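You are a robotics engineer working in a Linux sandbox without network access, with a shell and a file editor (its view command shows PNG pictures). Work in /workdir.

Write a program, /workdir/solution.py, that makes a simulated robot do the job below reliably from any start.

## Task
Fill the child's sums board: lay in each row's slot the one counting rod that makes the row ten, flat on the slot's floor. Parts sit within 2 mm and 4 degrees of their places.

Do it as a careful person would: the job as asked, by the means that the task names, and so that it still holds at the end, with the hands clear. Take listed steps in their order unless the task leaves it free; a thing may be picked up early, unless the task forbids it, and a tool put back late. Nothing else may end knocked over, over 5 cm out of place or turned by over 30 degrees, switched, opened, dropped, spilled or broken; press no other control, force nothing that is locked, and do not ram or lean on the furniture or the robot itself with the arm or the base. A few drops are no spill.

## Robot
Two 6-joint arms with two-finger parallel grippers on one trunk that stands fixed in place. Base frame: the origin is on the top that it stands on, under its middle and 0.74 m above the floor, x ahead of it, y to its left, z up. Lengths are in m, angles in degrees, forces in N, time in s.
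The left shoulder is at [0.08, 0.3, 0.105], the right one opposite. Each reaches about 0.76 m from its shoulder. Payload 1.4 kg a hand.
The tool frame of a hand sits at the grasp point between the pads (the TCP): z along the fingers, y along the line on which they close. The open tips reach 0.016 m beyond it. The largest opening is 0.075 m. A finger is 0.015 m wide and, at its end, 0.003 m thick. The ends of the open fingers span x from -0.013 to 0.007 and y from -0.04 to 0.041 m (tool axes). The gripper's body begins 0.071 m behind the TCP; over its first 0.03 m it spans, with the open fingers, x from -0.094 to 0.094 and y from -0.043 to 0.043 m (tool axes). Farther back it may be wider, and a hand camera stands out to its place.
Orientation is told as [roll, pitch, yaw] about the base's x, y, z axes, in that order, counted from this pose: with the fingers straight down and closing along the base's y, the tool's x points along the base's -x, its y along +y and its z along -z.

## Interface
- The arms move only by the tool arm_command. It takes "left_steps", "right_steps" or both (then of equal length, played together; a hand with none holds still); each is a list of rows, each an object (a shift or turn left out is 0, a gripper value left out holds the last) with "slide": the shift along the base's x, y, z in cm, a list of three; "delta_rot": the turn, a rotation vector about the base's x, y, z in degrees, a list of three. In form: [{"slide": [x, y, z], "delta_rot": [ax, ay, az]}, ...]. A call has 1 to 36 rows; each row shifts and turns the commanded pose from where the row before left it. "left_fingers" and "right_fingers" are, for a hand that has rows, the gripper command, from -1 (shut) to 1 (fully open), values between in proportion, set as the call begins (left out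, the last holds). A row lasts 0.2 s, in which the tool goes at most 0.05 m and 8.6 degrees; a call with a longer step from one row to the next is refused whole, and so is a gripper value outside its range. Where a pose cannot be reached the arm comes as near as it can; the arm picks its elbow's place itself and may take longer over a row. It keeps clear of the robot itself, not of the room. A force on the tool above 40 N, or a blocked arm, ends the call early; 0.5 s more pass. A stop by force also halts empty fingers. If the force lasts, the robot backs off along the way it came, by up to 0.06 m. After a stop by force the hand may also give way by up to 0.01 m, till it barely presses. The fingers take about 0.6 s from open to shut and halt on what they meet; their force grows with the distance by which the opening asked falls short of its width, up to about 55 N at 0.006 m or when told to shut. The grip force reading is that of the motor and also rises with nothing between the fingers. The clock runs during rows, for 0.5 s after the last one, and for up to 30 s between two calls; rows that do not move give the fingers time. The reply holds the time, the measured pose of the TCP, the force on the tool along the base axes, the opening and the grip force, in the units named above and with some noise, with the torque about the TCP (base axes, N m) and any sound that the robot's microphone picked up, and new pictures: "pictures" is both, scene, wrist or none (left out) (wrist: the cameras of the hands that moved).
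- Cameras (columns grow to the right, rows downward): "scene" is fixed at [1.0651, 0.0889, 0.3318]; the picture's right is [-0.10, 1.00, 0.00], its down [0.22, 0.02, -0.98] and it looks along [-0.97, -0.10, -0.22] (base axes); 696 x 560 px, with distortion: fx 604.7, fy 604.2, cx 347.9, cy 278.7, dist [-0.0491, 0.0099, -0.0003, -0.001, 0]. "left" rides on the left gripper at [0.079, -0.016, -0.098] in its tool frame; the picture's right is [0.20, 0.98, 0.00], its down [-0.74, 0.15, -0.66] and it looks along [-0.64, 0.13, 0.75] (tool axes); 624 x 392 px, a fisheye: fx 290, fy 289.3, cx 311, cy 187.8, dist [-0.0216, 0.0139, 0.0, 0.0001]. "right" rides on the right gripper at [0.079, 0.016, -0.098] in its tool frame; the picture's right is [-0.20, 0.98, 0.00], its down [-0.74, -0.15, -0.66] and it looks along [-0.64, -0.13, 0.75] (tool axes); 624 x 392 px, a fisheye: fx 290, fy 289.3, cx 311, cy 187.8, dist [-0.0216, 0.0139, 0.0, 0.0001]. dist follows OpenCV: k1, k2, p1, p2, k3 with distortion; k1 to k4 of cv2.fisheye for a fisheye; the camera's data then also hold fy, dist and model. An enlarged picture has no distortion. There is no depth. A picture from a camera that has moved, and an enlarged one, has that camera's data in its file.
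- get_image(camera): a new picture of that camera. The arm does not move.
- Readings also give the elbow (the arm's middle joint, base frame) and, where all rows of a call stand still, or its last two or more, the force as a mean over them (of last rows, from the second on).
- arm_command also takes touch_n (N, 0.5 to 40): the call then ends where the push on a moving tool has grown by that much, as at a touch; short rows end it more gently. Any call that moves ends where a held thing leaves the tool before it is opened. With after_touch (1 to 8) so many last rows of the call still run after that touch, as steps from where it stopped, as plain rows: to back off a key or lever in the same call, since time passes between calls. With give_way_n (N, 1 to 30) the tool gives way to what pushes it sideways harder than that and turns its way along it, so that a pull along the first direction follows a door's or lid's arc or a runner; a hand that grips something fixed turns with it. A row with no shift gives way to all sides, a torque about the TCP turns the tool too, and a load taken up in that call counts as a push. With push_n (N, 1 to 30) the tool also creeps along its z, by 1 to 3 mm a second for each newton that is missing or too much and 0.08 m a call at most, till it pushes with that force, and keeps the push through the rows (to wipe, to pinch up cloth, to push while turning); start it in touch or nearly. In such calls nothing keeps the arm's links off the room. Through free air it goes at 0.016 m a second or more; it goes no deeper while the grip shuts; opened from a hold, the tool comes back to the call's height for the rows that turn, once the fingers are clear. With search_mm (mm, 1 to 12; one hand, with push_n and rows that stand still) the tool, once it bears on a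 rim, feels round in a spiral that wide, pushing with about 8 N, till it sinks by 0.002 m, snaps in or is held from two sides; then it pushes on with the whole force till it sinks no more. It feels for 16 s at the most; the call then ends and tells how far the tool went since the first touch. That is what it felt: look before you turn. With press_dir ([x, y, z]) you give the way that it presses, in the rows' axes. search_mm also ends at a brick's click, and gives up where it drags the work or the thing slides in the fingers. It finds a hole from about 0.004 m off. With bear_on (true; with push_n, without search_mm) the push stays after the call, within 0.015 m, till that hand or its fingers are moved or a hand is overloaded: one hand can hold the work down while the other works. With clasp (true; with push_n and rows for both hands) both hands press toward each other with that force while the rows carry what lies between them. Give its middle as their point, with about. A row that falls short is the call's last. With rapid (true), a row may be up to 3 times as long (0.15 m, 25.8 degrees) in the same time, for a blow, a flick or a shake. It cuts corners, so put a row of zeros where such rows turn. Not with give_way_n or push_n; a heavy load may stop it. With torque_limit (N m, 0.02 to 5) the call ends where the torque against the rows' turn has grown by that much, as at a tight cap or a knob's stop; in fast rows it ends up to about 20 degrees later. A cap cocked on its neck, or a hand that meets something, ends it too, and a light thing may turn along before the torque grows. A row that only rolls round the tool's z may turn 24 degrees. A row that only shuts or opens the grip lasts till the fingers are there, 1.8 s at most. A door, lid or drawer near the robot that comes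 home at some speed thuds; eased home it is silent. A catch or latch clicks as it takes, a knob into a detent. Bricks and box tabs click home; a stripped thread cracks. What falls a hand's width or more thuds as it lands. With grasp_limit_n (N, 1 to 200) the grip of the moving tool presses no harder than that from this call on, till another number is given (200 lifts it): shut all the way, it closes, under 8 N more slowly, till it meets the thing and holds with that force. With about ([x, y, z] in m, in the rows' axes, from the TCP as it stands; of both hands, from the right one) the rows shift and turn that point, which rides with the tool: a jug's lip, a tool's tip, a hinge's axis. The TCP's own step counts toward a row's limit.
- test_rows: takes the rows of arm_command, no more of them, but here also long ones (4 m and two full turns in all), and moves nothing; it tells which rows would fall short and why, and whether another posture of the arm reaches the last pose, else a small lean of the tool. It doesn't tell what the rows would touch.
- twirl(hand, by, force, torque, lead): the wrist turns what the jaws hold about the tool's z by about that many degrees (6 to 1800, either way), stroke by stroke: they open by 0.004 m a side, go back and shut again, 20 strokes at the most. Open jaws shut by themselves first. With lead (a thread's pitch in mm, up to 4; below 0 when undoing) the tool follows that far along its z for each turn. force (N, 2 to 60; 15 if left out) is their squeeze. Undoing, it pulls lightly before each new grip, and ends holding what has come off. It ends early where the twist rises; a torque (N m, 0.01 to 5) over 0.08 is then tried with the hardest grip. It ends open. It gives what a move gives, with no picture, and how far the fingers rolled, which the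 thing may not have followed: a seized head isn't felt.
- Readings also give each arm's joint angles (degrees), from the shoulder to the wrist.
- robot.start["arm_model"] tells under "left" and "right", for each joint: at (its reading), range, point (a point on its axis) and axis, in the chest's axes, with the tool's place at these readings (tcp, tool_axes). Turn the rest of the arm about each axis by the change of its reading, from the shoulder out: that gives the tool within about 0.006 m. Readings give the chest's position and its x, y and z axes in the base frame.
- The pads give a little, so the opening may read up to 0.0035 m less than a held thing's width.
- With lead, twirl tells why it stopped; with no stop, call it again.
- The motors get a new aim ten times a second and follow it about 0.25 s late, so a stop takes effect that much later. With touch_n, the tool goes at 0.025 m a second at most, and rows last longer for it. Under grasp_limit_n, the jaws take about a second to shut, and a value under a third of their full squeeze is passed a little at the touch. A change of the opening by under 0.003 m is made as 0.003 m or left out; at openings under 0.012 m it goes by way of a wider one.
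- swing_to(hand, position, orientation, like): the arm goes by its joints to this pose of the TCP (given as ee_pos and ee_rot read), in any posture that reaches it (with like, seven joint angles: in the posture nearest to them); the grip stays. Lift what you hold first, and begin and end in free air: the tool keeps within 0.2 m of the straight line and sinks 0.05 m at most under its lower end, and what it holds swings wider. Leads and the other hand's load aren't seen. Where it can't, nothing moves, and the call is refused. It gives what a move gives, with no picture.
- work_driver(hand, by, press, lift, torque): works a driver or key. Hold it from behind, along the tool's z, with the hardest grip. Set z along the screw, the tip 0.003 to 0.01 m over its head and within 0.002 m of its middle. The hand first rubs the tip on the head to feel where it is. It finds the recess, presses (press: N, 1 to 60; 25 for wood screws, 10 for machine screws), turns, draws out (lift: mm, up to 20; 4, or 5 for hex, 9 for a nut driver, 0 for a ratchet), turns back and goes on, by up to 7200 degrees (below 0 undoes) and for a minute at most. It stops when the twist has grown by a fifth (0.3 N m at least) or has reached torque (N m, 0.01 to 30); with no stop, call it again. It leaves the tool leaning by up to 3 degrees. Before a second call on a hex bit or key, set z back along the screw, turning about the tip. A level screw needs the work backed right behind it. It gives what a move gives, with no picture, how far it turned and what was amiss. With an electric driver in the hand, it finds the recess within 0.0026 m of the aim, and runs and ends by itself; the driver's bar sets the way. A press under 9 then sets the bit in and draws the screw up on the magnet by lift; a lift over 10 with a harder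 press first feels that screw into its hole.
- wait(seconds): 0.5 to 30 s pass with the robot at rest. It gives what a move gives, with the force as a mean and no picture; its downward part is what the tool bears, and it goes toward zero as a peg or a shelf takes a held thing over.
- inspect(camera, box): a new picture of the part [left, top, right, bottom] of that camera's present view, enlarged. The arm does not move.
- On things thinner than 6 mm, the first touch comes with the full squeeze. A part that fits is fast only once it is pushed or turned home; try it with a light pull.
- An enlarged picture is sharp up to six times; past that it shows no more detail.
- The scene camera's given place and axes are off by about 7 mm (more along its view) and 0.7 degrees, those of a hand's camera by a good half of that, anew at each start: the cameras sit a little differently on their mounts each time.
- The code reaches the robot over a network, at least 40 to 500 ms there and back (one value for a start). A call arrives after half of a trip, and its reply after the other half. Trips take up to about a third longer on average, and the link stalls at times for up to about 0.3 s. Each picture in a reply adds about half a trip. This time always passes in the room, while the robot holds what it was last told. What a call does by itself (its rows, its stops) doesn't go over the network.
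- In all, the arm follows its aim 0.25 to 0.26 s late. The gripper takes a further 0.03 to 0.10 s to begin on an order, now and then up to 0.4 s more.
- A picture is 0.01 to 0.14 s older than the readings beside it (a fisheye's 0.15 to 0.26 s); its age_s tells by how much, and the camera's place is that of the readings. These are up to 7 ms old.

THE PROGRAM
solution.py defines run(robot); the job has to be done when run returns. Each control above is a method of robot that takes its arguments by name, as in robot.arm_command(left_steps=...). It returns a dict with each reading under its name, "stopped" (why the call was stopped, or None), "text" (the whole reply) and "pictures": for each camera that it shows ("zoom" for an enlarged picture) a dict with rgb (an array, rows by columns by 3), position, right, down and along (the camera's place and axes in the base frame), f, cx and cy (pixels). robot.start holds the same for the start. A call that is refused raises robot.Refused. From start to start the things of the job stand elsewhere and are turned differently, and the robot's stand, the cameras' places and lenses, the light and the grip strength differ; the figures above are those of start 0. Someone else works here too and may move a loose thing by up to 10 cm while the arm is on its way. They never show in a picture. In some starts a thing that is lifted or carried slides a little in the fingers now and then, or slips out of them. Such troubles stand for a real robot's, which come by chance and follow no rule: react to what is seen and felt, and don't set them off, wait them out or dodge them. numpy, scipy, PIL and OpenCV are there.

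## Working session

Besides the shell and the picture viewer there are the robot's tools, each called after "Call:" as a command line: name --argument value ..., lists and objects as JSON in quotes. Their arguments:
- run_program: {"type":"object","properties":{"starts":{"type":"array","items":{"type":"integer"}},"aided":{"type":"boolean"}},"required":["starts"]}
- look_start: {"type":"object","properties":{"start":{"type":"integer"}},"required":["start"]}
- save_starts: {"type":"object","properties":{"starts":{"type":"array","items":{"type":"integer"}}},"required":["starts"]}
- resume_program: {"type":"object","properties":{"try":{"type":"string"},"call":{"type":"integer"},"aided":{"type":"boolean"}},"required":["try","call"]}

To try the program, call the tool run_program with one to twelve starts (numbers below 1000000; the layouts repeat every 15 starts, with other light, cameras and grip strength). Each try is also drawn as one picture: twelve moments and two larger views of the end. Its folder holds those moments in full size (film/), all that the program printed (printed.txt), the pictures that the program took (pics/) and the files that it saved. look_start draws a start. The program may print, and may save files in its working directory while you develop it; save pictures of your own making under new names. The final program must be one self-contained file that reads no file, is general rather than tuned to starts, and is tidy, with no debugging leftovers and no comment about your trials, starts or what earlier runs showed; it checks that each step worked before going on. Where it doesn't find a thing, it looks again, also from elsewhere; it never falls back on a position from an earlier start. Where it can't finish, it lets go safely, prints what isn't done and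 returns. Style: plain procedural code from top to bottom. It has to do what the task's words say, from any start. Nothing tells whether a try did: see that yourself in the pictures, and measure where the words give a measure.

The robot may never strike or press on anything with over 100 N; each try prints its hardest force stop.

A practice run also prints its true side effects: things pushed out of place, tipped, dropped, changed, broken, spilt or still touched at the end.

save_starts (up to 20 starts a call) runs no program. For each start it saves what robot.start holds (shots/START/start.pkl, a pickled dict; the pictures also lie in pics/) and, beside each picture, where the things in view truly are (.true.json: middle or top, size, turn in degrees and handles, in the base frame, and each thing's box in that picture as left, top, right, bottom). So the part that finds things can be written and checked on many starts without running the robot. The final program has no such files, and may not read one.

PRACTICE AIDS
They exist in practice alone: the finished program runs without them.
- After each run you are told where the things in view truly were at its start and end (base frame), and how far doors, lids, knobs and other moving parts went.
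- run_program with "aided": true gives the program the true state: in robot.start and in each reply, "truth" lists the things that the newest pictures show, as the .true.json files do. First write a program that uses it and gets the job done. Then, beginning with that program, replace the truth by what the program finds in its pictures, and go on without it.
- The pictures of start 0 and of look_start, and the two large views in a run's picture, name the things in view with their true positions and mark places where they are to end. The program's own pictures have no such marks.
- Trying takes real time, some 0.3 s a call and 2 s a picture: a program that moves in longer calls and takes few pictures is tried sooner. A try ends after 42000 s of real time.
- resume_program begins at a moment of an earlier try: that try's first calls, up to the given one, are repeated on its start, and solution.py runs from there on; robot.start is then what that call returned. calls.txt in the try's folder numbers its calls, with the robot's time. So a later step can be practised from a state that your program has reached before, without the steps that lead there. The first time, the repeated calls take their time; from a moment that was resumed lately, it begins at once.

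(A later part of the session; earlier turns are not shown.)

```bash
cd /workdir && cat src/c3_rods.py src/d1_room.py
```

```text
# ---------------------------------------------------------------- seeing the rods

def rod_half(size):
    return np.array([size, 1, 1]) * UNIT / 2


def tint_gap(rgb, tint):
    """How far colours lie from a tint. Shade makes a colour paler, so that counts for less."""
    away = chroma(rgb) - tint
    length = np.linalg.norm(tint)
    paler = np.clip(-(away @ tint) / length, 0, 0.3 * length)
    return np.linalg.norm(away + 0.7 * paler[..., None] * tint / length, axis=-1)


def tint_map(rgb):
    """For each colour the size of the rod that it suits best; over ten for wood and squares."""
    tints = np.array(list(TINTS.values()) + OTHER_TINTS)
    return np.argmin([tint_gap(rgb, tint) for tint in tints], axis=0) + 1


def rod_edges(size, rod, view):
    """Points on the edges that a rod shows. Their last figure is 1 on those that stand out most:
    its outline, or the rim of its top if it is white. On the outline, a face that shows only a few
    pixels wide counts as one edge along its middle."""
    half, axes, edges = rod_half(size) - 0.0001, np.eye(3), []
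    eye = apply(inverse(rod), view.camera[:3, 3])

    def width(face):
        sight = eye - np.clip(eye, -half, half) * (1 - np.abs(face)) - face * half
        return sight @ face * UNIT * view.lens["f"] / (np.linalg.norm(sight) + UNIT / 2) ** 2

    for along, i, j in product(range(3), (-1, 1), (-1, 1)):
        other, face = sorted((i * axes[(along + 1) % 3], j * axes[(along + 2) % 3]), key=width)
        corner, plain = (face + other) * half, width(other) < 4
        if size == WHITE:
            plain = max(face @ rod[2, :3], other @ rod[2, :3]) > 0.7
        elif 0 < width(other) < 4:
            corner = corner - face * UNIT / 2
        if width(face) >= 4:
            spacing = 0.0025 if along == 0 and size > 2 else 0.0012
            ends = corner - half * axes[along], corner + half * axes[along]
            edges += [np.r_[point, plain] for point in edge_points(*ends, -other, spacing, 0.002)]
    return np.array(edges)


def in_sight(view, places, boxes):
    pixels = project(view.lens, apply(inverse(view.camera), places))
    return is_clear(view, pixels) & ~hidden_by(boxes, view.camera[:3, 3], places)


def find_numeral(view, size, rod):
    """How far along a rod its numeral shows from the middle, where it belongs; or None."""
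    step, reach = 0.0005, size * UNIT / 2 + 0.012
    rgb, seen = top_view(view, rod @ pose(shift=(0, 0, UNIT / 2)), (reach, 0.005), step)
    ink = -np.log(rgb.max(-1) + 8) if size in DARK_NUMERALS else np.log(rgb.min(-1) + 8)
    ink = ndimage.gaussian_filter(ink, 1)
    strokes = (ink - ndimage.grey_opening(ink, size=(1, 25))).mean(0)
    on_rod = (seen & (tint_gap(rgb, np.array(TINTS[size])) < 0.35)).mean(0) > 0.2
    on_rod = ndimage.binary_erosion(ndimage.binary_closing(on_rod, np.ones(25)), np.ones(7))
    strokes = np.maximum(strokes - np.median(strokes), 0) * on_rod
    total = ndimage.gaussian_filter1d(strokes, 7)
    places = np.arange(len(total)) * step - reach
    away = np.abs(places - places[total.argmax()])
    if total.max() < max(0.05, 2 * (total * (away > 0.014)).max()) or not on_rod[away < 0.005].all():
        return None
    return np.average(places, weights=strokes * (away < 0.008))


def fit_rod(view, size, guess, spread, boxes=(), spans=(0.004, 0.0025, 0.0012)):
    """Fit a rod to its edges and its numeral. Returns its pose, the share of the visible edge points
    that agree, how many of its ends and middle were seen, and a score; or None where the picture
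    denies it."""
    tint, offset = np.array(TINTS[size]), find_numeral(view, size, guess)
    rod = guess = guess @ pose(shift=(offset or 0, 0, 0))
    numeral = np.array([(0, y, UNIT / 2, 0, 1, 0, 1, 0, 0, 1) for y in np.linspace(-0.004, 0.004, 8)])
    numeral = numeral[:0] if offset is None else numeral

    def contrast(outside, inside):
        gap = tint_gap(inside, tint)
        step = np.log((inside.sum(-1) + 18) / (outside.sum(-1) + 18))
        step = np.maximum(step, -0.5 * step).clip(0, 0.6)
        return (edges[:, 9:10] * (tint_gap(outside, tint) - gap) + step) * np.exp(-(gap / 0.35) ** 4)

    for span in spans:
        edges = rod_edges(size, rod, view)
        edges = edges[in_sight(view, apply(rod, edges[:, :3]), boxes) & ((edges[:, 9] > 0) | (span < 0.002))]
        if len(edges) < 14:
            return None
        edges = np.r_[numeral, edges]
        pixels, normals, score, visible = find_edges(view, rod, edges, span, contrast)
        middle = np.arange(len(edges)) < len(numeral)
        pixels[middle] = project(view.lens, apply(inverse(view.camera) @ guess, numeral[:, :3]))
        score[middle], visible[middle] = 0.5, True
        good = visible & (score > 0.09)
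        if (good & ~middle).sum() < 14:
            return None
        rod, miss, _ = fit_pose(view, rod, edges[good, :3], pixels[good], normals[good], guess, spread,
                                max(1.0, 600 * span))
    good[good] = np.abs(miss) < np.select([middle, np.abs(edges[:, 3]) < 0.5], [3.5, 2.0], 1.3)[good]
    weight = visible * np.where(edges[:, 9] > 0, 1.0, 0.4)
    across = (np.abs(edges[:, 3]) < 0.5) & (np.abs(edges[:, 3:6] @ rod[2, :3]) < 0.7)
    ends = [across & visible & (side * edges[:, 0] > 0) for side in (-1, 1)]
    found = [good[end].sum() >= 0.5 * min(end.sum(), 12) for end in ends if end.sum() >= 5]
    share, marked = weight[good].sum() / weight.sum(), good[middle].any()
    if share < 0.55 or not (marked or (found and all(found))):
        return None
    score = share ** 3 * weight[good].sum() * (1 + marked) * 1.5 ** sum(found)
    return Record(pose=rod, share=share, marks=sum(found) + marked, whole=all(found), score=score)


def has_colour(view, size, fit, boxes):
    """Whether enough of a fitted rod's top shows its colour. Shade and sheen may spoil most of it,
    so less is asked where the edges leave no doubt."""
    up = np.argmax(np.abs(fit.pose[2, :3]))
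    points = np.array(list(product(np.linspace(-0.9, 0.9, 3 * size + 3), (-0.65, 0.65), (-0.65, 0.65))))
    points[:, up] = np.sign(fit.pose[2, up])
    places = apply(fit.pose, points * rod_half(size))
    pixels = project(view.lens, apply(inverse(view.camera), places[in_sight(view, places, boxes)]))
    needed = 0.2 if fit.share > 0.8 and fit.marks >= 2 and size != WHITE else 0.5
    return len(pixels) > 3 and np.mean(tint_map(sample(view.rgb, pixels[None])) == size) >= needed


def rod_guesses(view, size, around, reach, floor):
    """Rough poses of patches of the rod's colour that lie within reach of a place, on a level floor.

    Seen on the planes of its top and of its foot, a rod's outline overlaps in its footprint.
    """
    step, mask = 0.002, True
    for height in (UNIT,) if size == WHITE else (UNIT, 0.002):
        rgb, seen = top_view(view, flat_pose(*around, 0, floor + height), (reach, reach), step)
        mask = mask & seen & (tint_gap(rgb, np.array(TINTS[size])) < (0.12 if size > 8 else 0.3))
        mask[mask] = tint_map(rgb[mask]) == size
    if size == WHITE:
        whiteness = ndimage.gaussian_filter(np.log(rgb[..., 1] + 6) / 0.3 + warmth(rgb) / 0.06, 0.8)
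        grey = table = mask
        for _ in range(3):
            level = cv2.blur(whiteness * table, (35, 35)) / (cv2.blur(table.astype(np.float32), (35, 35)) + 1e-3)
            mask, table = grey & (whiteness > level + 1.0), grey & (np.abs(whiteness - level + 0.4) < 1.2)
    mask = ndimage.binary_opening(ndimage.binary_closing(mask, np.ones((6, 6))), iterations=2)
    labels, count = ndimage.label(mask)
    guesses, length = [], size * UNIT
    for label in np.argsort(-np.bincount(labels.ravel())[1:])[:6] + 1:
        cells = np.argwhere(labels == label)[:, ::-1].astype(np.float32)
        middle, sides, angle = cv2.minAreaRect(cells)
        long, short = (max(sides) + 1) * step, (min(sides) + 1) * step
        if not (0.3 * length < long < length + 0.03 and 0.008 < short < 0.036):
            continue
        guess = flat_pose(*(np.array(middle) * step - reach + around), angle + 90 * (sides[1] > sides[0]), floor + UNIT / 2)
        spare = abs(length - long) / 2
        guesses += [guess @ pose(shift=(x, 0, 0)) for x in ((0,) if spare < 0.003 else (0, -spare, spare))]
        guesses += [guess @ pose((0, 0, turn)) for turn in (30, 60) if size == 1]
    return guesses


def turned_like(rod, like, size):
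    """Of the poses in which a rod looks the same, the one that is turned most like another."""
    turns = [m for m in Rotation.create_group("O").as_matrix() if size == 1 or abs(m[0, 0]) > 0.5]
    return rod @ pose(max(turns, key=lambda m: np.trace(like[:3, :3].T @ rod[:3, :3] @ m)))


def slot_pose(board, size):
    """Where the rod of this size belongs."""
    return board @ pose(shift=(SLOT_END - size * UNIT / 2, (5.5 - size) * ROW_PITCH, SLOT_FLOOR + UNIT / 2))


def known_rods(job, board):
    """The poses of the rods that lie loose or in their slots."""
    return {**job.rods, **{size: slot_pose(board, size) for size in job.done}}


def known_boxes(job, but=None, board=None):
    """The board and the rods, each as a pose and half sizes."""
    board = job.board if board is None else board
    rods = [(rod, rod_half(size)) for size, rod in known_rods(job, board).items() if size != but]
    return [(board, np.r_[BOARD_HALF, BOARD_TOP])] + rods


def rod_axis(size):
    return np.outer(np.linspace(-1, 1, size), ((size - 1) * UNIT / 2, 0, 0))


def gap_beside(boxes, size, rod):
    """How far a rod's axis stays from these boxes, as seen from above."""
    return min(box_distance(box, half, apply(rod, rod_axis(size)) * (1, 1, 0) + (0, 0, box[2, 3])).min()
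               for box, half in boxes)


def is_propped(boxes, size, rod):
    """Whether a rod at this pose would touch the board or another rod, and sink into nothing."""
    axis = apply(rod, rod_axis(size))
    solid = [(boxes[0][0], np.r_[BOARD_HALF, SLOT_FLOOR])] + boxes[1:]
    touching, sinking = (min(box_distance(box, half, axis).min() for box, half in some) for some in (boxes, solid))
    return touching < UNIT and min(sinking, axis[:, 2].min()) > 0.004


def see_loose_rod(job, view, size, may_lean=True):
    """The best fit of a rod within this picture, or None. It lies flat on the table, unless it has
    come down on the board or on another rod."""
    boxes, expected = known_boxes(job, size), [job.rods[size]] if size in job.rods else []

    def guesses_on(floor):
        places = [(guess, apply(inverse(job.board), guess[:3, 3]))
                  for guess in rod_guesses(view, size, view.camera[:2, 3], 0.33, floor)]
        return [guess for guess, (x, y, _) in places if abs(x) < WORK_HALF_WIDTH + 0.08 and WORK_FRONT < y < 0.36]

    low = guesses_on(0)
    flat = low + [flat_pose(*rod[:2, 3], heading(rod[:3, 0]), UNIT / 2) for rod in expected]
    fits = [fit_rod(view, size, guess, [0.7, 1, 15, 0.02, 0.02, 0.004], boxes)
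            for guess in flat if gap_beside(boxes, size, guess) > 0]
    best = best_of(fit for fit in fits if fit and has_colour(view, size, fit, boxes))
    if not may_lean or (best and best.share > 0.85 and best.marks >= 2):
        return best
    tilt, spans = min(20, 60 / size), (0.005, 0.004, 0.0025, 0.0015, 0.0012)
    fits = [fit_rod(view, size, guess @ pose(turn), [15, tilt, 15, 0.02, 0.02, 0.008], boxes, spans)
            for guess in expected + low + guesses_on(0.013) + guesses_on(0.026) if gap_beside(boxes, size, guess) < UNIT
            for turn in ((0, 0, 0), (0, -tilt, 0), (0, tilt, 0), (-30, 0, 0), (30, 0, 0))]
    fits = [fit for fit in fits if fit and fit.share > 0.72 and (best is None or fit.score > 1.15 * best.score)
            and is_propped(boxes, size, fit.pose) and has_colour(view, size, fit, boxes)]
    best = best_of(fits) or best
    if best:
        best.pose = turned_like(best.pose, flat_pose(0, 0, heading(best.pose[:3, 0])), size)
    return best


def is_seated(job, view, board, size):
    """Whether the picture shows the rod's top just where it is when the rod lies on its slot's floor.
    Each end of the top and each half of its sides must be found there, as far as they can be seen."""
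    rod, (x, y, z) = slot_pose(board, size), rod_half(size)
    lines = [((side * x, -y, z), (side * x, y, z), (-side, 0, 0)) for side in (-1, 1)]
    lines += [((end * NUMERAL_HALF, side * y, z), (end * x, side * y, z), (0, -side, 0))
              for side, end in product((-1, 1), repeat=2)]

    def contrast(outside, inside):
        own = np.log(inside[:, -1:] + 12)
        return np.linalg.norm(np.log(outside + 12) - own, axis=-1).clip(0, 0.3) - np.linalg.norm(
            np.log(inside + 12) - own, axis=-1)

    shares = []
    for line in lines:
        edges = np.array(edge_points(*line, 0.0005 if size == 1 else 0.0012, 0.001))
        places = apply(rod, edges[:, :3])
        pixels, normals, score, visible = find_edges(view, rod, edges, 0.0022, contrast)
        visible &= in_sight(view, places, known_boxes(job, size, board))
        local = apply(inverse(view.camera), places)
        miss = np.abs(((project(view.lens, local) - pixels) * normals).sum(1))
        agree = (score > 0.05) & (miss < 0.7 + 0.001 * view.lens["f"] / np.linalg.norm(local, axis=1))
        shares.append(agree[visible].mean() if visible.sum() >= 4 else np.nan)
    return bool(np.isnan(shares).sum() <= 2 and np.isfinite(shares[:2]).any() and np.nanmin(shares) >= 0.5)


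# ---------------------------------------------------------------- keeping clear

def robot_room(job, arm, q, balls=HAND_BALLS):
    """The least gap between balls that ride on the tool and the robot's pole, bases and upper arms."""
    tool, _, joints = chain(arm, q)
    points = np.r_[apply(tool, balls[:, :3]), apply(true_tool(arm, q), balls[:, :3])]
    gaps = [segment_distance((0, 0, 0), (0, 0, 0.041), points) - 0.049, np.hypot(points[:, 0], points[:, 1]) - 0.019]
    for other in job.arms:
        shoulder, elbow = (joints if other is arm else other.parked_joints)[1:3]
        gaps += [box_distance(flat_pose(*other.base, 0), BASE_HALF, points),
                 np.linalg.norm(points - shoulder, axis=1) - 0.046, segment_distance(shoulder, elbow, points) - 0.033]
    return (np.min(gaps, axis=0) - np.tile(balls[:, 3], 2)).min()


def outreach(job, tool, balls=HAND_BALLS):
    """How far the hand stands out sideways beyond the job's own part of the table."""
    return (np.abs(apply(inverse(job.board) @ tool, balls[:, :3])[:, 0]) + balls[:, 3]).max() - WORK_HALF_WIDTH


def with_load(size, held):
    return np.r_[HAND_BALLS, np.c_[apply(held, rod_axis(size)), np.full(size, 0.011)]]


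def free_room(job, arm, q, balls, boxes):
    """The least gap to anything on a way through the air."""
    tool = true_tool(arm, q)
    points = apply(tool, balls[:, :3])
    gaps = np.min([points[:, 2] - UNIT] + [box_distance(box, half, points) for box, half in boxes], axis=0)
    front = apply(inverse(job.board), tool[:3, 3])[1] - WORK_FRONT - 0.03 if len(balls) > len(HAND_BALLS) else np.inf
    return min((gaps - balls[:, 3]).min(), robot_room(job, arm, q, balls), 0.05 - outreach(job, tool, balls), front)


def leaned(arm, tool, angle):
    """The pose tipped about the fingertips so that the wrist comes nearer to the arm's base."""
    tips = apply(tool, (0, 0, TIP_REACH))
    out = (tips[:2] - arm.base) / np.linalg.norm(tips[:2] - arm.base)
    return turned_about((angle * out[1], -angle * out[0], 0), tips) @ tool


def within_reach(arm, tool, most_lean=30, q=None, margin=5):
    """Joint angles for the pose, leaned by no more than it takes; or None."""
    for angle in range(0, most_lean + 1, 3):
        found = solve(arm, leaned(arm, tool, angle), q)
        if found is not None and joint_margin(arm, found) >= margin:
            return found
        if found is not None and found[3] < arm.limits[3, 1] - margin:
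            break
    return None


def detours(arm, start, end):
    """Lists of joint angles to pass through between two postures, the plainest first."""
    def lifted(q, height):
        return within_reach(arm, raised(true_tool(arm, q), height), q=q)

    middle = (start + end) / 2
    yield []
    for height in (0.03, 0.07, 0.11):
        yield [lifted(middle, height)]
        yield [lifted(start, height), lifted(end, height)]
    for open_posture in ((5, 110, 65), (25, 85, 70), (0, 100, 80), (45, 55, 75)):
        first, between, last = (np.r_[q[0], open_posture, 90, q[5]] for q in (start, middle, end))
        yield from ([between], [first], [last], [first, last])


def route(job, arm, start, end, balls=HAND_BALLS, but=None):
    """The joint angles to pass through for a clear way from start to end, and how much less room
    than wanted it leaves at its tightest."""
    boxes = known_boxes(job, but)
    wanted = min(0.018, *(free_room(job, arm, q, balls, boxes) for q in (start, end))) - 0.003
    found = []
    for detour in detours(arm, start, end):
        if any(q is None for q in detour):
            continue
        stations = [start] + detour + [end]
        room = min(free_room(job, arm, q, balls, boxes) for a, b in zip(stations, stations[1:])
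                   for q in np.linspace(a, b, 3 + int(np.abs(b - a).max() / 6))[1:])
        found.append((stations[1:], wanted - room))
        if room >= wanted:
            break
    return min(found, key=lambda option: option[1])


def can_do(arm, stations):
    """Ask the robot whether the arm gets through these joint angles in turn."""
    legs = list(zip([arm.q] + stations, stations))
    step = max(12, sum(np.abs(b - a).max() for a, b in legs) / (35 - len(legs)))
    path = [q for a, b in legs for q in np.linspace(a, b, 2 + int(np.abs(b - a).max() / step))[1:]]
    try:
        reply = arm.robot.test_rows(**{arm.name + "_steps": rows_along(arm, [chain(arm, q)[0] for q in path])})
    except arm.robot.Refused:
        return False
    return not falls_short(reply)


def travel(job, arm, q, balls=HAND_BALLS, opening=None, picture=False):
    """Go by a clear way to these joint angles."""
    return swing(arm, [q] if job.board is None else route(job, arm, arm.q, q, balls)[0], opening, picture)


def park(job, but=None):
    for arm in job.arms:
        if arm is not but and np.abs(arm.q - PARK).max() > 3:
            travel(job, arm, PARK)
```

```bash
cd /workdir && cat src/d2_plan.py src/e_find.py
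```

```text
# ---------------------------------------------------------------- choosing a grip

def grip_pose(size, pitch, reach, roll=0):
    """The tool in a rod's frame, with the camera toward +x and the fingertips `reach` from that end."""
    tips = (size * UNIT / 2 - reach, 0, 0.006 * np.abs(np.sin(np.radians([pitch, roll]))).sum() - 0.001)
    return (pose((roll, 0, 0), tips) @ pose(FINGERS_DOWN) @ pose((0, pitch, 0))
            @ pose(shift=(0.002, 0, -TIP_REACH)))


def tipped_pose(board, size, way, shift, roll=1, pitch=1):
    """The rod over its slot, tipped by shares of the full angles so that one corner at the camera's
    end is lowest. `shift` places that corner as in INSERTION."""
    corner = rod_half(size) * (1, way.side, -1)
    place = (np.array(shift) / 1000 + (SLOT_PLAY, SLOT_PLAY, BOARD_TOP - SLOT_FLOOR)) * (1, way.side, 1)
    turn = (-way.side * roll * 15, pitch * (2 + 12 / size), 0)
    return slot_pose(board, size) @ pose((0, 0, way.turn)) @ pose(shift=place) @ turned_about(turn, corner)


def insertion_stations(board, size, way, held, effort=1.0):
    """For each station of INSERTION the tool's pose, the force and its point on the tool."""
    axes = tipped_pose(board, size, way, (0, 0, 0), 0, 0)[:3, :3] * (1, way.side, 1) * effort
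    return [(tipped_pose(board, size, way, shift, roll, pitch) @ inverse(held), axes @ force,
             apply(held, rod_half(size) * (along, 0, -1))) for shift, roll, pitch, force, along in INSERTION]


def finger_room(boxes, tool, opening):
    """The least gap between the opened fingers and these boxes."""
    outline = [(x, side * (opening / 2 + y), z) for side in (-1, 1)
               for x, y, z in ((0.006, 0.003, 0.016), (-0.008, 0.003, 0.016), (0, 0, 0.016), (0.006, 0.0045, 0.006),
                               (-0.005, 0.0045, 0.006), (-0.015, 0.0045, 0.006), (-0.023, 0.006, -0.004))]
    return min(box_distance(box, half, apply(tool, outline)).min() for box, half in boxes)


def strain(job, arm, tool):
    """How awkward a pose is for an arm; infinite where it is out of reach."""
    q = within_reach(arm, tool, 0) if np.linalg.norm(tool[:2, 3] - arm.base) < 0.68 else None
    room = -1 if q is None else robot_room(job, arm, q)
    if room < -0.01:
        return np.inf
    return (max(0, 0.03 - room) * 200 + max(0, 0.008 - room) * 600 + max(0, 14 - joint_margin(arm, q)) * 0.3
            + max(0, outreach(job, tool)) * 150)


def laying_ways(job, size):
    """The ways in which an arm can lay the rod in its slot, the best first. Laying nudges the board,
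    so those are preferred that nudge it back to where it lay."""
    ways, drift = [], (job.board - job.home)[:3, 3]
    for arm, pitch, turn in product(job.arms, PITCHES, (0, 180)):
        grip = grip_pose(size, pitch, min(size * UNIT / 2, MAX_REACH))
        level = strain(job, arm, raised(slot_pose(job.board, size), 0.005) @ pose((0, 0, turn)) @ grip)
        for side in (-1, 1) if np.isfinite(level) else ():
            way = Record(arm=arm, pitch=pitch, turn=turn, side=side, grip=grip)
            tipped = tipped_pose(job.board, size, way, (0, 0, 15))
            way.cost = 0.7 * level + 0.5 * strain(job, arm, tipped @ grip) + 80 * drift @ tipped[:3, :3] @ (1, side, 0)
            ways.append(way)
    return sorted((way for way in ways if np.isfinite(way.cost)), key=lambda way: way.cost)


def grip_choices(job, size, ways):
    """All ways to take a rod, the best first. Those with no `way` into the slot only serve to shift
    the rod to a handier place."""
    rod, boxes, length = job.rods[size], known_boxes(job, size), size * UNIT
    middle = min(length / 2, MAX_REACH)
    reaches = [middle] + [r for r in (0.04, 0.025, 0.012, 0.09, length - 0.03, length - 0.012)
                          if abs(r - middle) > 0.006 and 0.005 < r < length - 0.005]
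    choices = []
    for arm, turn, pitch, reach, roll in product(job.arms, range(0, 360, 90 if size == 1 else 180), PITCHES, reaches, ROLLS):
        plain = abs(pitch) * 0.12 + abs(roll) * 0.2 + (roll / 8) ** 2 + abs(middle - reach) * 80
        if choices and plain > min(choice.cost for choice in choices) + 8:
            continue
        taking = pose((0, 0, turn)) @ grip_pose(size, pitch, reach, roll)
        cost = plain + strain(job, arm, rod @ taking)
        if not np.isfinite(cost):
            continue
        room = finger_room(boxes, rod @ taking, PICK_OPENING)
        opening = np.clip(PICK_OPENING + 2 * (room - 0.004), TIGHT_OPENING, PICK_OPENING)
        cost += max(0, 0.006 - room) * 1000 + max(0, 0.001 - finger_room(boxes, rod @ taking, opening)) * 6000
        cost += sum(3 + 5 * (other == pitch) for *same, other in job.failed_grips if same == [size, arm.name, turn])
        grip = dict(arm=arm, turn=turn, pitch=pitch, reach=reach, roll=roll, opening=opening, taking=taking)
        choices.append(Record(**grip, way=None, cost=cost + 22))
        for way in ways if 0.15 * length < reach < middle + 0.001 else ():
            if way.arm is arm and way.pitch == pitch:
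                turned = abs(wrap(heading(rod[:3, 0]) + turn - heading(job.board[:3, 0]) - way.turn)) > 45
                choices.append(Record(**grip, way=way, cost=cost + way.cost + 3 * turned))
    return sorted(choices, key=lambda choice: choice.cost)


def free_spots(job, size):
    """Places on the table where the rod would lie well clear of everything, the handiest first."""
    boxes = known_boxes(job, size) + [(flat_pose(*arm.base, 0), BASE_HALF + 0.02) for arm in job.arms]
    boxes.append((np.eye(4), np.full(3, 0.08)))
    spots = []
    for x, y, yaw in product(np.arange(-0.33, 0.34, 0.03), np.arange(-0.13, 0.24, 0.03), (0, 90, 45, 135)):
        spot = job.board @ flat_pose(x, y, yaw, UNIT / 2)
        ends = apply(flat_pose(x, y, yaw), rod_axis(size))
        if np.abs(ends[:, 0]).max() < WORK_HALF_WIDTH - 0.03 and ends[:, 1].min() > WORK_FRONT + 0.05:
            gap = gap_beside(boxes, size, spot)
            nearest = min(np.linalg.norm(spot[:2, 3] - arm.base) for arm in job.arms)
            spots += [(abs(nearest - 0.3) - min(gap, 0.05) + 0.02 * (yaw != 0), len(spots), spot)] * int(gap > 0.028)
    return [spot for _, _, spot in sorted(spots)]


def choose_spot(job, size, arm, grip, spots, ways):
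    """The pose at which to set down a rod that is held with this grip, so that it can be taken
    anew for its slot; or None."""
    found = []
    for spot, turn in product(spots, (0, 180)):
        cost = strain(job, arm, spot @ pose((0, 0, turn)) @ grip)
        if np.isfinite(cost):
            cost += min((way.cost - ways[0].cost + strain(job, way.arm, spot @ pose((0, 0, other)) @ way.grip)
                         for way, other in product(ways[:8], (0, 180))), default=0)
            found.append((cost, len(found), spot @ pose((0, 0, turn))))
            if cost < 3 or len(found) > 60:
                break
    return min(found)[2] if found and np.isfinite(min(found)[0]) else None


def rehearsal(job, size, choice):
    """The joint angles of the whole move with this grip, or None where a part of it can't be done."""
    arm, grip = choice.arm, grip_pose(size, choice.pitch, choice.reach)
    taking = job.rods[size] @ choice.taking
    choice.hover, down = within_reach(arm, raised(taking, HOVER)), within_reach(arm, raised(taking, -0.003), 0)
    if choice.way:
        over = within_reach(arm, tipped_pose(job.board, size, choice.way, (*AIM[:2], 30)) @ grip)
        stations = insertion_stations(job.board, size, choice.way, inverse(grip))
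    else:
        over = within_reach(arm, raised(choice.spot @ grip, HOVER))
        stations = [(raised(choice.spot @ grip, -0.004), np.zeros(3), np.zeros(3))]
    laying = [within_reach(arm, target, 0, over, 3) for target, _, _ in stations]
    if any(q is None for q in [choice.hover, down, over] + laying):
        return None
    carrying, tight = route(job, arm, choice.hover, over, with_load(size, inverse(grip)), size)
    if tight > 0.01:
        return None
    return (route(job, arm, arm.q, choice.hover)[0] + [down, choice.hover] + carrying
            + [q + winding(arm, q, force, point) for q, (_, force, point) in zip(laying, stations)])


def choose_grip(job, size):
    """The best grip whose moves the robot says it can make, with the other arm out of the way."""
    ways, spots = laying_ways(job, size), None
    for choice in grip_choices(job, size, ways)[:150] if ways else ():
        arm = choice.arm
        if choice.way is None:
            spots = free_spots(job, size) if spots is None else spots
            choice.spot = choose_spot(job, size, arm, grip_pose(size, choice.pitch, choice.reach), spots, ways)
        stations = rehearsal(job, size, choice) if choice.way or choice.spot is not None else None
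        if stations:
            park(job, but=arm)
            if arm.opening > PICK_OPENING + 0.003:
                set_fingers(arm, PICK_OPENING)
            if can_do(arm, stations):
                return choice
    return None


# ---------------------------------------------------------------- looking round

def view_from(arm, reply):
    """The hand camera's view after a move, which is fetched anew where the move brought none."""
    if arm.name not in reply["pictures"]:
        reply = arm.robot.get_image(camera=arm.name)
    if len(arm.finger_fits) < 5 and arm.opening > FULL_OPENING - 0.001:
        fit_fingers(arm, reply["pictures"][arm.name])
    return make_view(reply["pictures"][arm.name], arm)


def look_from(job, arm, q):
    park(job, but=arm)
    return view_from(arm, travel(job, arm, q, opening=FULL_OPENING, picture=True))


def find_board(job):
    """Look over the table with both hands and calibrate them on the board. Returns the views."""
    views, sightings = [], []
    for turns, stretch, least_score in (((0, 30, 60), 0, 500), ((45, 15, -15), 25, 250)):
        for arm, turn in product(job.arms, turns):
            views.append(look_from(job, arm, LOOK + (turn, stretch, -stretch, 0, 0, 0)))
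            sightings.append((views[-1], see_board(job, views[-1], None, True)))
        sightings = sorted((s for s in sightings if s[1]), key=lambda s: -s[1].score)
        if sightings and sightings[0][1].score > least_score:
            forget_board(job, sightings[0][1].pose)
            for view, fit in sightings:
                calibrate(job, view, fit)
            break
    for view in views:
        view.camera = true_tool(view.arm, view.q) @ true_mount(view.arm)
    return views


def sees(view, places):
    """Which places a view shows near enough to tell a rod."""
    local = apply(inverse(view.camera), places)
    pixels = project(view.lens, local)
    inside = [is_clear(view, pixels + step) for step in ((-15, -15), (15, -15), (0, 15))]
    return np.all(inside, axis=0) & (np.linalg.norm(local, axis=1) < 0.38)


def lookouts(job):
    """Postures for searching the table that keep the hand within the job's own part of it."""
    found = []
    for arm, turn, (stretch, roll) in product(job.arms, range(-75, 76, 15), ((0, 0), (25, 0), (0, -80), (0, 80))):
        q = LOOK + (turn, stretch, -stretch, 0, 0, roll)
        limit = max(0, outreach(job, true_tool(arm, LOOK)) + 0.005)
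        on_the_way = [outreach(job, true_tool(arm, q * (1, 1, 1, 1, 1, share))) for share in (0.5, 1)]
        if max(on_the_way) < limit and robot_room(job, arm, q) > 0.01:
            found.append((arm, q))
    return found


def find_rods(job, sizes, views=(), near=None):
    """Search the table until these rods are found, first where nothing has been looked at yet.
    A rod that has been lost `near` a pose may also lie on the board or on another rod."""
    cells = apply(job.board, list(product(np.arange(-0.42, 0.43, 0.03), np.arange(-0.18, 0.25, 0.03), [UNIT / 2])))
    middle, spread = (job.board, 0.4) if near is None else (near, 0.14)
    interest = np.exp(-(np.linalg.norm(cells - middle[:3, 3], axis=1) / spread) ** 2)
    options, ranks = lookouts(job), dict.fromkeys(sizes, (False, 0))

    def gain(option):
        arm, q = option
        view = Record(**{**vars(arm.open_view), "camera": true_tool(arm, q) @ arm.mount})
        return interest[sees(view, cells)].sum() / (1 + np.abs(q - arm.q).max() / 400)

    for _ in range(14):
        for view, size in product(views, sizes):
            fit = see_loose_rod(job, view, size, near is not None)
            if fit:
                was_empty = any(k == size and not far_apart(place, fit.pose, 180) for k, place in job.empty_places)
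                rank = (fit.share > 0.65 and not was_empty, fit.score * (0.3 if was_empty else 1))
                if rank > ranks[size]:
                    job.rods[size], ranks[size] = fit.pose, rank
        if all(sure for sure, _ in ranks.values()) or not options:
            return
        for view in views:
            interest[sees(view, cells)] *= 0.1
        arm, q = options.pop(int(np.argmax([gain(option) for option in options])))
        views = [look_from(job, arm, q)]
        board_in(job, views[0], False)


def side_looks(job, size):
    """Arms and postures that show a slot from across the rows, the handiest first."""
    found = []
    for arm, yaw in product(job.arms, (90, 65, 115, -90, -65, -115)):
        tool = slot_pose(job.board, size) @ flat_pose(0, 0, yaw, 0.07) @ pose(FINGERS_DOWN)
        q = within_reach(arm, tool)
        if q is not None and robot_room(job, arm, q) > 0.015:
            lean = np.linalg.norm(turn_of(inverse(tool) @ true_tool(arm, q)))
            found.append((lean + abs(wrap(yaw - 90, 180)) / 3 + np.abs(q - arm.q).max() / 20, len(found), arm, q))
    return [(arm, q) for _, _, arm, q in sorted(found)]


def inspect_slots(job, sizes):
    """Look at these rods from across the rows, where a raised end shows best. Those that are not
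    seen on their slots' floors count as loose again. Returns those that no picture showed."""
    unsure, judged = set(sizes), set()
    for attempt, size in product(range(3), NAMES):
        for arm, q in side_looks(job, size)[attempt:attempt + 1] if size in unsure else ():
            view = look_from(job, arm, q)
            board = board_in(job, view, True)
            for other in sorted(unsure) if board is not None else ():
                _, across, up = apply(inverse(slot_pose(board, other)), view.camera[:3, 3])
                if 0.3 < abs(across) / up < 1.5:
                    judged.add(other)
                    if is_seated(job, view, board, other):
                        unsure.remove(other)
    for size in unsure & judged:
        job.done.remove(size)
        job.rods[size] = slot_pose(job.board, size)
    return unsure - judged
```

```bash
cd /workdir && cat src/f_job.py x_debug.py 2>/dev/null || cat src/x_debug.py
```

```text
# ---------------------------------------------------------------- taking a rod

def holds_rod(arm):
    return UNIT - 0.0045 < arm.opening < UNIT + 0.003


def squared(held):
    """A rod's pose in the tool's frame once the pads have centred and squared it."""
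    pitch = np.degrees(np.arctan2(held[2, 0], held[0, 0]))
    return pose((0, -pitch, 0), (held[0, 3], 0, held[2, 3])) @ pose(FINGERS_DOWN)


def see_held_rod(view, size, held):
    """The rod's pose in the tool's frame: as it was, unless this picture shows that it has slid or
    swung in the fingers."""
    tool = view.camera @ inverse(true_mount(view.arm))
    kept = fit_rod(view, size, tool @ held, [0.3, 0.3, 0.5, 0.002, 0.001, 0.001])
    slides = [turned_about((0, pitch, 0), (0, 0, 0.011)) @ pose(shift=(0, 0, drop))
              for drop, pitch in product((-0.002, 0.002, 0.006), (0, -6, 6, -12, 12))]
    slid = best_of(fit_rod(view, size, tool @ slide @ held, [0.5, 2, 0.5, 0.003, 0.001, 0.0015]) for slide in slides)
    if slid is None:
        return held
    numeral_moved = not -0.0045 < (find_numeral(view, size, tool @ held) or 0) < 0.003
    swung = (abs(turn_of(inverse(tool @ held) @ slid.pose)[1]) > 2 + 15 / size
             and slid.share > 0.75 and slid.whole and (kept is None or slid.score > 3 * kept.score))
    return squared(inverse(tool) @ slid.pose) if numeral_moved or swung else held


def rise(arm, height=HOVER, opening=None, picture=False):
    target = raised(true_tool(arm, arm.q), height)
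    q = within_reach(arm, target, q=arm.q)
    return glide(arm, target if q is None else true_tool(arm, q), 0.012, opening, picture)


def others_moved(job, view, size):
    """Bring the board and the other loose rods up to date, and tell whether any rod has moved."""
    board_in(job, view, False)
    moved = False
    for other in sorted(set(job.rods) - {size}):
        fit = see_loose_rod(job, view, other, False)
        if fit and fit.share > 0.8 and fit.marks >= 2 and far_apart(fit.pose, job.rods[other], 180):
            job.rods[other], moved = fit.pose, True
    return moved


def follow_rod(job, view, size, close=False):
    """Bring the rod's pose up to date. Returns whether it lies about where it was taken to be.
    From close by, the hand's shadow may hide its edges, so then it is only sharpened if it can be."""
    before, fit = job.rods[size], None
    if close:
        fit = fit_rod(view, size, before, [0.3, 0.5, 1, 0.002, 0.002, 0.001], known_boxes(job, size), (0.003, 0.002, 0.0012))
    fit = fit or see_loose_rod(job, view, size)
    if fit:
        job.rods[size] = turned_like(fit.pose, before, size)
    elif not close:
        job.lost[size] = job.rods.pop(size)
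        job.empty_places.append((size, before))
    return size in job.rods and not far_apart(before, job.rods[size])


def reach_down(job, size, choice):
    """Bring the open fingers down round the rod, step by step with a picture after each."""
    arm, tips = choice.arm, (0, 0, TIP_REACH)
    for back, leeway in ((0.022, 0), (0, 1), (0, 1.2), (0, 1.5)):
        q = within_reach(arm, job.rods[size] @ choice.taking @ pose(shift=(0, 0, -back)), 30 if back else 6, arm.q, 3)
        reply = None if q is None else glide(arm, true_tool(arm, q), 0.008 if back else 0.005, picture=True)
        if reply is None or reply["stopped"] or not follow_rod(job, view_from(arm, reply), size, True):
            return False
        miss = np.abs(apply(inverse(job.rods[size]) @ true_tool(arm, arm.q), tips) - apply(choice.taking, tips))
        if np.all(miss < leeway * np.array([0.004, 0.004, 0.0018])):
            return True
        if not back and miss.max() > 0.007:
            return False
    return False


def take_rod(job, size):
    """Pick a rod up. Returns the grip that was chosen, with the rod's pose in the hand; or None."""
    choice = choose_grip(job, size)
    if choice is None:
        return None
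    arm = choice.arm
    reply = travel(job, arm, choice.hover, opening=choice.opening, picture=True)
    if not reply["stopped"]:
        view = view_from(arm, reply)
        moved = others_moved(job, view, size)
        if (not follow_rod(job, view, size) or moved) and size in job.rods:
            return None
    if not reply["stopped"] and size in job.rods and reach_down(job, size, choice):
        held = inverse(true_tool(arm, arm.q)) @ job.rods[size] @ pose((0, 0, choice.turn))
        set_fingers(arm, 0)
        if holds_rod(arm):
            choice.source = job.rods.pop(size) @ pose((0, 0, choice.turn))
            choice.held = see_held_rod(view_from(arm, rise(arm, picture=True)), size, squared(held))
            return choice
    job.failed_grips.append((size, arm.name, choice.turn, choice.pitch))
    set_fingers(arm, choice.opening)
    rise(arm)
    return None


# ---------------------------------------------------------------- laying it down

def carry(job, size, choice, place):
    """Take the held rod through the air to a pose. Returns the reply, or None where that failed."""
    arm = choice.arm
    q = within_reach(arm, place @ inverse(choice.held))
    if q is None or not holds_rod(arm):
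        return None
    reply = travel(job, arm, q, with_load(size, choice.held), picture=True)
    return None if reply["stopped"] else reply


def line_up(job, size, choice):
    """Bring the rod's low corner just over its slot, checking rod and board in each picture.
    Returns the board's pose as seen from there, or None."""
    arm, way, planned = choice.arm, choice.way, job.board
    reply = carry(job, size, choice, tipped_pose(planned, size, way, (*AIM[:2], 30)))
    for attempt in range(6):
        if reply is None or reply["stopped"] or not holds_rod(arm):
            return None
        view = view_from(arm, reply)
        choice.held = see_held_rod(view, size, choice.held)
        board = board_in(job, view, True, {size: true_tool(arm, arm.q) @ choice.held})
        if board is None or far_apart(planned, job.board):
            return None
        aim = tipped_pose(board, size, way, AIM)
        miss = six_numbers(inverse(aim) @ true_tool(arm, arm.q) @ choice.held)
        if np.all(np.abs(miss) < AIM_TOLERANCE * max(1, attempt / 3)):
            return board
        if within_reach(arm, aim @ inverse(choice.held), 0, arm.q, 2) is None:
            return None
        reply = glide(arm, aim @ inverse(choice.held), 0.005, picture=True)
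    return None


def put_in(job, size, choice, board, effort):
    """Work the rod into its slot, and tell whether both its ends have gone down into it."""
    arm = choice.arm
    stations = insertion_stations(board, size, choice.way, choice.held, effort)
    if any(within_reach(arm, target, 0, arm.q, 2) is None for target, _, _ in stations):
        return False
    reply = bear(arm, stations)
    job.doubt[34:, 34:] += np.diag(np.square(BOARD_SLIDE))
    if reply["stopped"] or not holds_rod(arm):
        return False
    rod = inverse(slot_pose(board, size)) @ true_tool(arm, arm.q) @ choice.held
    if apply(rod, np.outer((-1, 1), (size * UNIT / 2, 0, 0)))[:, 2].max() < 0.003:
        return True
    view = view_from(arm, reply)
    board = board_in(job, view, False, {size: slot_pose(board, size)})
    return board is not None and is_seated(job, view, board, size)


def let_go(arm):
    """Open the fingers no wider than the gaps between rods allow, and draw the hand up."""
    set_fingers(arm, TIGHT_OPENING)
    rise(arm, 0.03)
    return view_from(arm, rise(arm, 0.03, PICK_OPENING, picture=True))


def lay_rod(job, size, choice):
    """Lay the held rod in its slot and check it there. Returns whether it has left the hand so."""
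    arm = choice.arm
    for effort in (1.0, 1.0, 1.15, 1.3):
        board = line_up(job, size, choice)
        if board is not None and put_in(job, size, choice, board, effort):
            view = let_go(arm)
            job.done.add(size)
            board = board_in(job, view, True)
            if board is None or not is_seated(job, view, board, size):
                inspect_slots(job, [size])
            return True
        if holds_rod(arm):
            rise(arm, 0.03)
    return False


def set_down(job, size, choice):
    """Put the held rod on a free spot of the table, else back where it lay, to take it anew.
    Where it has slipped out of the fingers, note where to look for it."""
    arm = choice.arm
    if holds_rod(arm):
        spots, ways = free_spots(job, size), laying_ways(job, size)
        for spot in (choose_spot(job, size, arm, inverse(choice.held), spots, ways), choice.source):
            reply = None if spot is None else carry(job, size, choice, raised(spot, HOVER))
            if reply and holds_rod(arm):
                choice.held = see_held_rod(view_from(arm, reply), size, choice.held)
                q = within_reach(arm, raised(spot, -0.002) @ inverse(choice.held), q=arm.q, margin=2)
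                if q is not None:
                    glide(arm, true_tool(arm, q), 0.006)
                    break
    if holds_rod(arm):
        height = apply(true_tool(arm, arm.q) @ choice.held, rod_axis(size))[:, 2].min() - UNIT / 2
        if height > 0.004:
            rise(arm, -height)
    job.rods[size] = true_tool(arm, arm.q) @ choice.held
    follow_rod(job, let_go(arm), size)


# ---------------------------------------------------------------- the job

def next_rod(job, tries):
    """The size of the rod to work on next, or None: first what lies on the board or may lie there,
    then from the longest to the shortest, with stubborn ones put off."""
    def rank(size):
        out_of_the_way = size in job.rods and gap_beside(known_boxes(job)[:1], size, job.rods[size]) > UNIT / 2
        return tries[size] // 4, out_of_the_way, -size

    return min((size for size in NAMES if size not in job.done and tries[size] < MOST_TRIES), key=rank, default=None)


def work_on(job, size):
    """One try at getting a rod into its slot."""
    if size not in job.rods:
        find_rods(job, [size], near=job.lost.get(size, job.board))
    choice = take_rod(job, size) if size in job.rods else None
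    if choice is None or (choice.way and lay_rod(job, size, choice)):
        return
    stuck = choice.way and holds_rod(choice.arm)
    set_down(job, size, choice)
    if stuck:
        job.failed_grips.append((size, choice.arm.name, choice.turn, choice.pitch))
        find_board(job)


def run(robot):
    job, unchecked = make_job(robot), set()
    views = find_board(job)
    job.home = job.board
    if job.board is not None:
        find_rods(job, list(NAMES), views)
        tries = dict.fromkeys(NAMES, 0)
        while size := next_rod(job, tries):
            tries[size] += 1
            work_on(job, size)
            if next_rod(job, tries) is None:
                unchecked = inspect_slots(job, job.done)
    park(job)
    if job.board is None:
        print("The sums board was not found.")
    for size, name in NAMES.items():
        if size not in job.done:
            print(f"Not done: the {name} rod is not in row {10 - size}.")
        elif size in unchecked:
            print(f"The {name} rod was laid in row {10 - size}, but could not be checked at the end.")
    if len(job.done - unchecked) == len(NAMES):
        print("All ten rods were seen lying in their slots.")


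# ---- development logging
import pickle as _pk, traceback as _tb, sys as _sys, time as _tm
_LOG, _TXT = [], []
def _note(*a):
    _TXT.append(' '.join(str(np.round(x, 1).tolist()) if isinstance(x, (np.ndarray, float)) else str(x) for x in a))
def _mm(m): return six_numbers(m) * [1, 1, 1, 1e3, 1e3, 1e3]
def _pack(r):
    r = dict(r); r['pictures'] = {k: dict(p, rgb=cv2.imencode('.png', p['rgb'])[1]) for k, p in r.get('pictures', {}).items()}
    return r
def _n(): return '#%d' % (len(_LOG) - 1)
class _Spy:
    def __init__(s, robot): s._r = robot; s.start = robot.start; s.Refused = robot.Refused; _LOG.append(('start', {}, _pack(robot.start)))
    def __getattr__(s, n):
        def f(**k):
            try: r = getattr(s._r, n)(**k)
            except s.Refused as e:
                _note('  !! REFUSED', n, str(e)[:200]); _LOG.append((n, k, None)); raise
            _LOG.append((n, k, _pack(r)))
            if r.get('stopped') or 'short' in r['text']: _note('  ?? ' if n == 'test_rows' else '  !!', _n(), n, r.get('stopped'), [l[-130:] for l in r['text'].split('\n') if 'short' in l][:1])
            if r.get('sound') or r.get('sounds'): _note('  !! sound', _n(), r.get('sound') or r.get('sounds'))
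            return r
        return f
def _watch(name, show):
    f = globals()[name]
    def g(*a, **k):
        r = f(*a, **k)
        fr = _sys._getframe(1)
        while fr.f_code.co_name == 'g': fr = fr.f_back
        try: show(r, dict(fr.f_locals, _fn=fr.f_code.co_name), *a, **k)
        except Exception as e: _note('watch', name, repr(e))
        return r
    globals()[name] = g
_J, _F = [], [None]
_watch('make_job', lambda r, L, *a: _J.append(r))
_watch('forget_board', lambda r, L, *a: L['_fn'] == 'board_in' and _note('  !! forget_board', _n()))
_watch('find_board', lambda r, L, job: _note('board', _n(), len(r), None if job.board is None else job.state[34:] * [1e3, 1e3, 1]))
_watch('find_rods', lambda r, L, job, sizes, *a, **k: _note('find', _n(), sizes, 'missing', [s for s in sizes if s not in job.rods], 'fingers', [len(a.finger_fits) for a in job.arms]))
_watch('choose_grip', lambda c, L, job, size: _note('ROD', size, _n(), 't', round(_LOG[-1][2].get('t', 0)) if _LOG[-1][2] else '', c and (c.arm.name, round(float(c.cost), 1), 'turn', c.turn, 'pitch', c.pitch, 'roll', c.roll, 'reach', round(c.reach * 1e3), 'open', round(float(c.opening) * 1e3), c.way and (c.way.turn, c.way.side))))
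_watch('take_rod', lambda c, L, job, size: _note(' took' if c else ' !! NOT TAKEN', size, _n(), c and (round(c.arm.opening * 1e3, 1), _mm(grip_pose(size, c.pitch, c.reach) @ c.held).round(1).tolist())))
_watch('see_held_rod', lambda r, L, view, size, held: r is held or _note('  !! slid', _n(), _mm(inverse(held) @ r)))
_watch('board_in', lambda r, L, job, view, needed, *a: needed and r is None and _note('  !! NO BOARD', _n(), L['_fn']))
_watch('follow_rod', lambda r, L, job, view, size, *a: r or _note('  !! follow', _n(), size, 'moved' if size in job.rods else 'UNSEEN', L['_fn']))
_watch('others_moved', lambda r, L, *a: r and _note('  !! others moved', _n()))
_watch('reach_down', lambda r, L, *a: r or _note('  !! reach_down failed', _n()))
_watch('is_seated', lambda r, L, job, view, board, size: (not r or L['_fn'] != 'inspect_slots') and _note('  seated' if r else '  !! NOT SEATED', size, _n(), L['_fn']))
_watch('inspect_slots', lambda r, L, job, sizes: _note('inspected', _n(), 'not done', sorted(set(NAMES) - job.done)))
_watch('line_up', lambda r, L, *a: r is None and _note('  !! line_up failed', _n()))
_watch('put_in', lambda r, L, *a: r or _note('  !! put_in failed', _n()))
_watch('set_down', lambda r, L, job, size, c: _note('  !! set_down', size, _n(), size in job.rods))
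def _true(rep, size, c):
    T = {t['name'].split()[0]: t for t in rep.get('truth', [])}
    if NAMES[size] not in T or 'sums' not in T or not rep['pictures']: return ()
    t, b = T[NAMES[size]], T['sums']
    p = apply(inverse(slot_pose(flat_pose(*b['centre'][:2], b['yaw']), size) @ pose((0, 0, c.way.turn))), t['centre']) * (1e3, c.way.side * 1e3, 1e3)
    return 'TRUE', p.round().astype(int), round(t['foot_top_z'][0] * 1e3 - 16), round(t['foot_top_z'][1] * 1e3 - 34), t['tilt']
def _corner(L):
    c, size, arm = L['choice'], L['size'], L['choice'].arm
    m = inverse(tipped_pose(L['board'], size, c.way, (0, 0, 0), 0, 0)) @ true_tool(arm, arm.q) @ c.held
    side = c.way.side; k = rod_half(size) * (1, side, -1); f = k * (-1, 1, 1); t = turn_of(m)
    rep = _LOG[-1][2]
    return 'near', (apply(m, k) - k) * (1e3, side * 1e3, 1e3), 'far', ((apply(m, f) - f) * (1e3, side * 1e3, 1e3))[1:], 'rp', np.array([-side * t[0], t[1]]), *_true(rep, size, c)
_watch('glide', lambda r, L, arm, *a, **k: L['_fn'] == 'line_up' and _note('  glide', _n(), *_corner(L)))
_watch('bear', lambda r, L, *a, **k: _note('  bear', _n(), *_corner(L)))
_run = run
def run(robot):
    try: _run(_Spy(robot))
    except Exception: _note(_tb.format_exc()); print('CRASH', _tb.format_exc()[-600:])
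    _note('END', _n(), 't', _LOG[-1][2] and _LOG[-1][2].get('t'), 'cpu', _tm.process_time())
    if '_OFFLINE' not in globals():
        [_pk.dump(_LOG[i:i + 100], open('log%02d.pkl' % (i // 100), 'wb')) for i in range(0, len(_LOG), 100)]; open('notes.txt', 'w').write('\n'.join(_TXT) + '\n')
        print(sum('!!' in l for l in _TXT), 'events')
```

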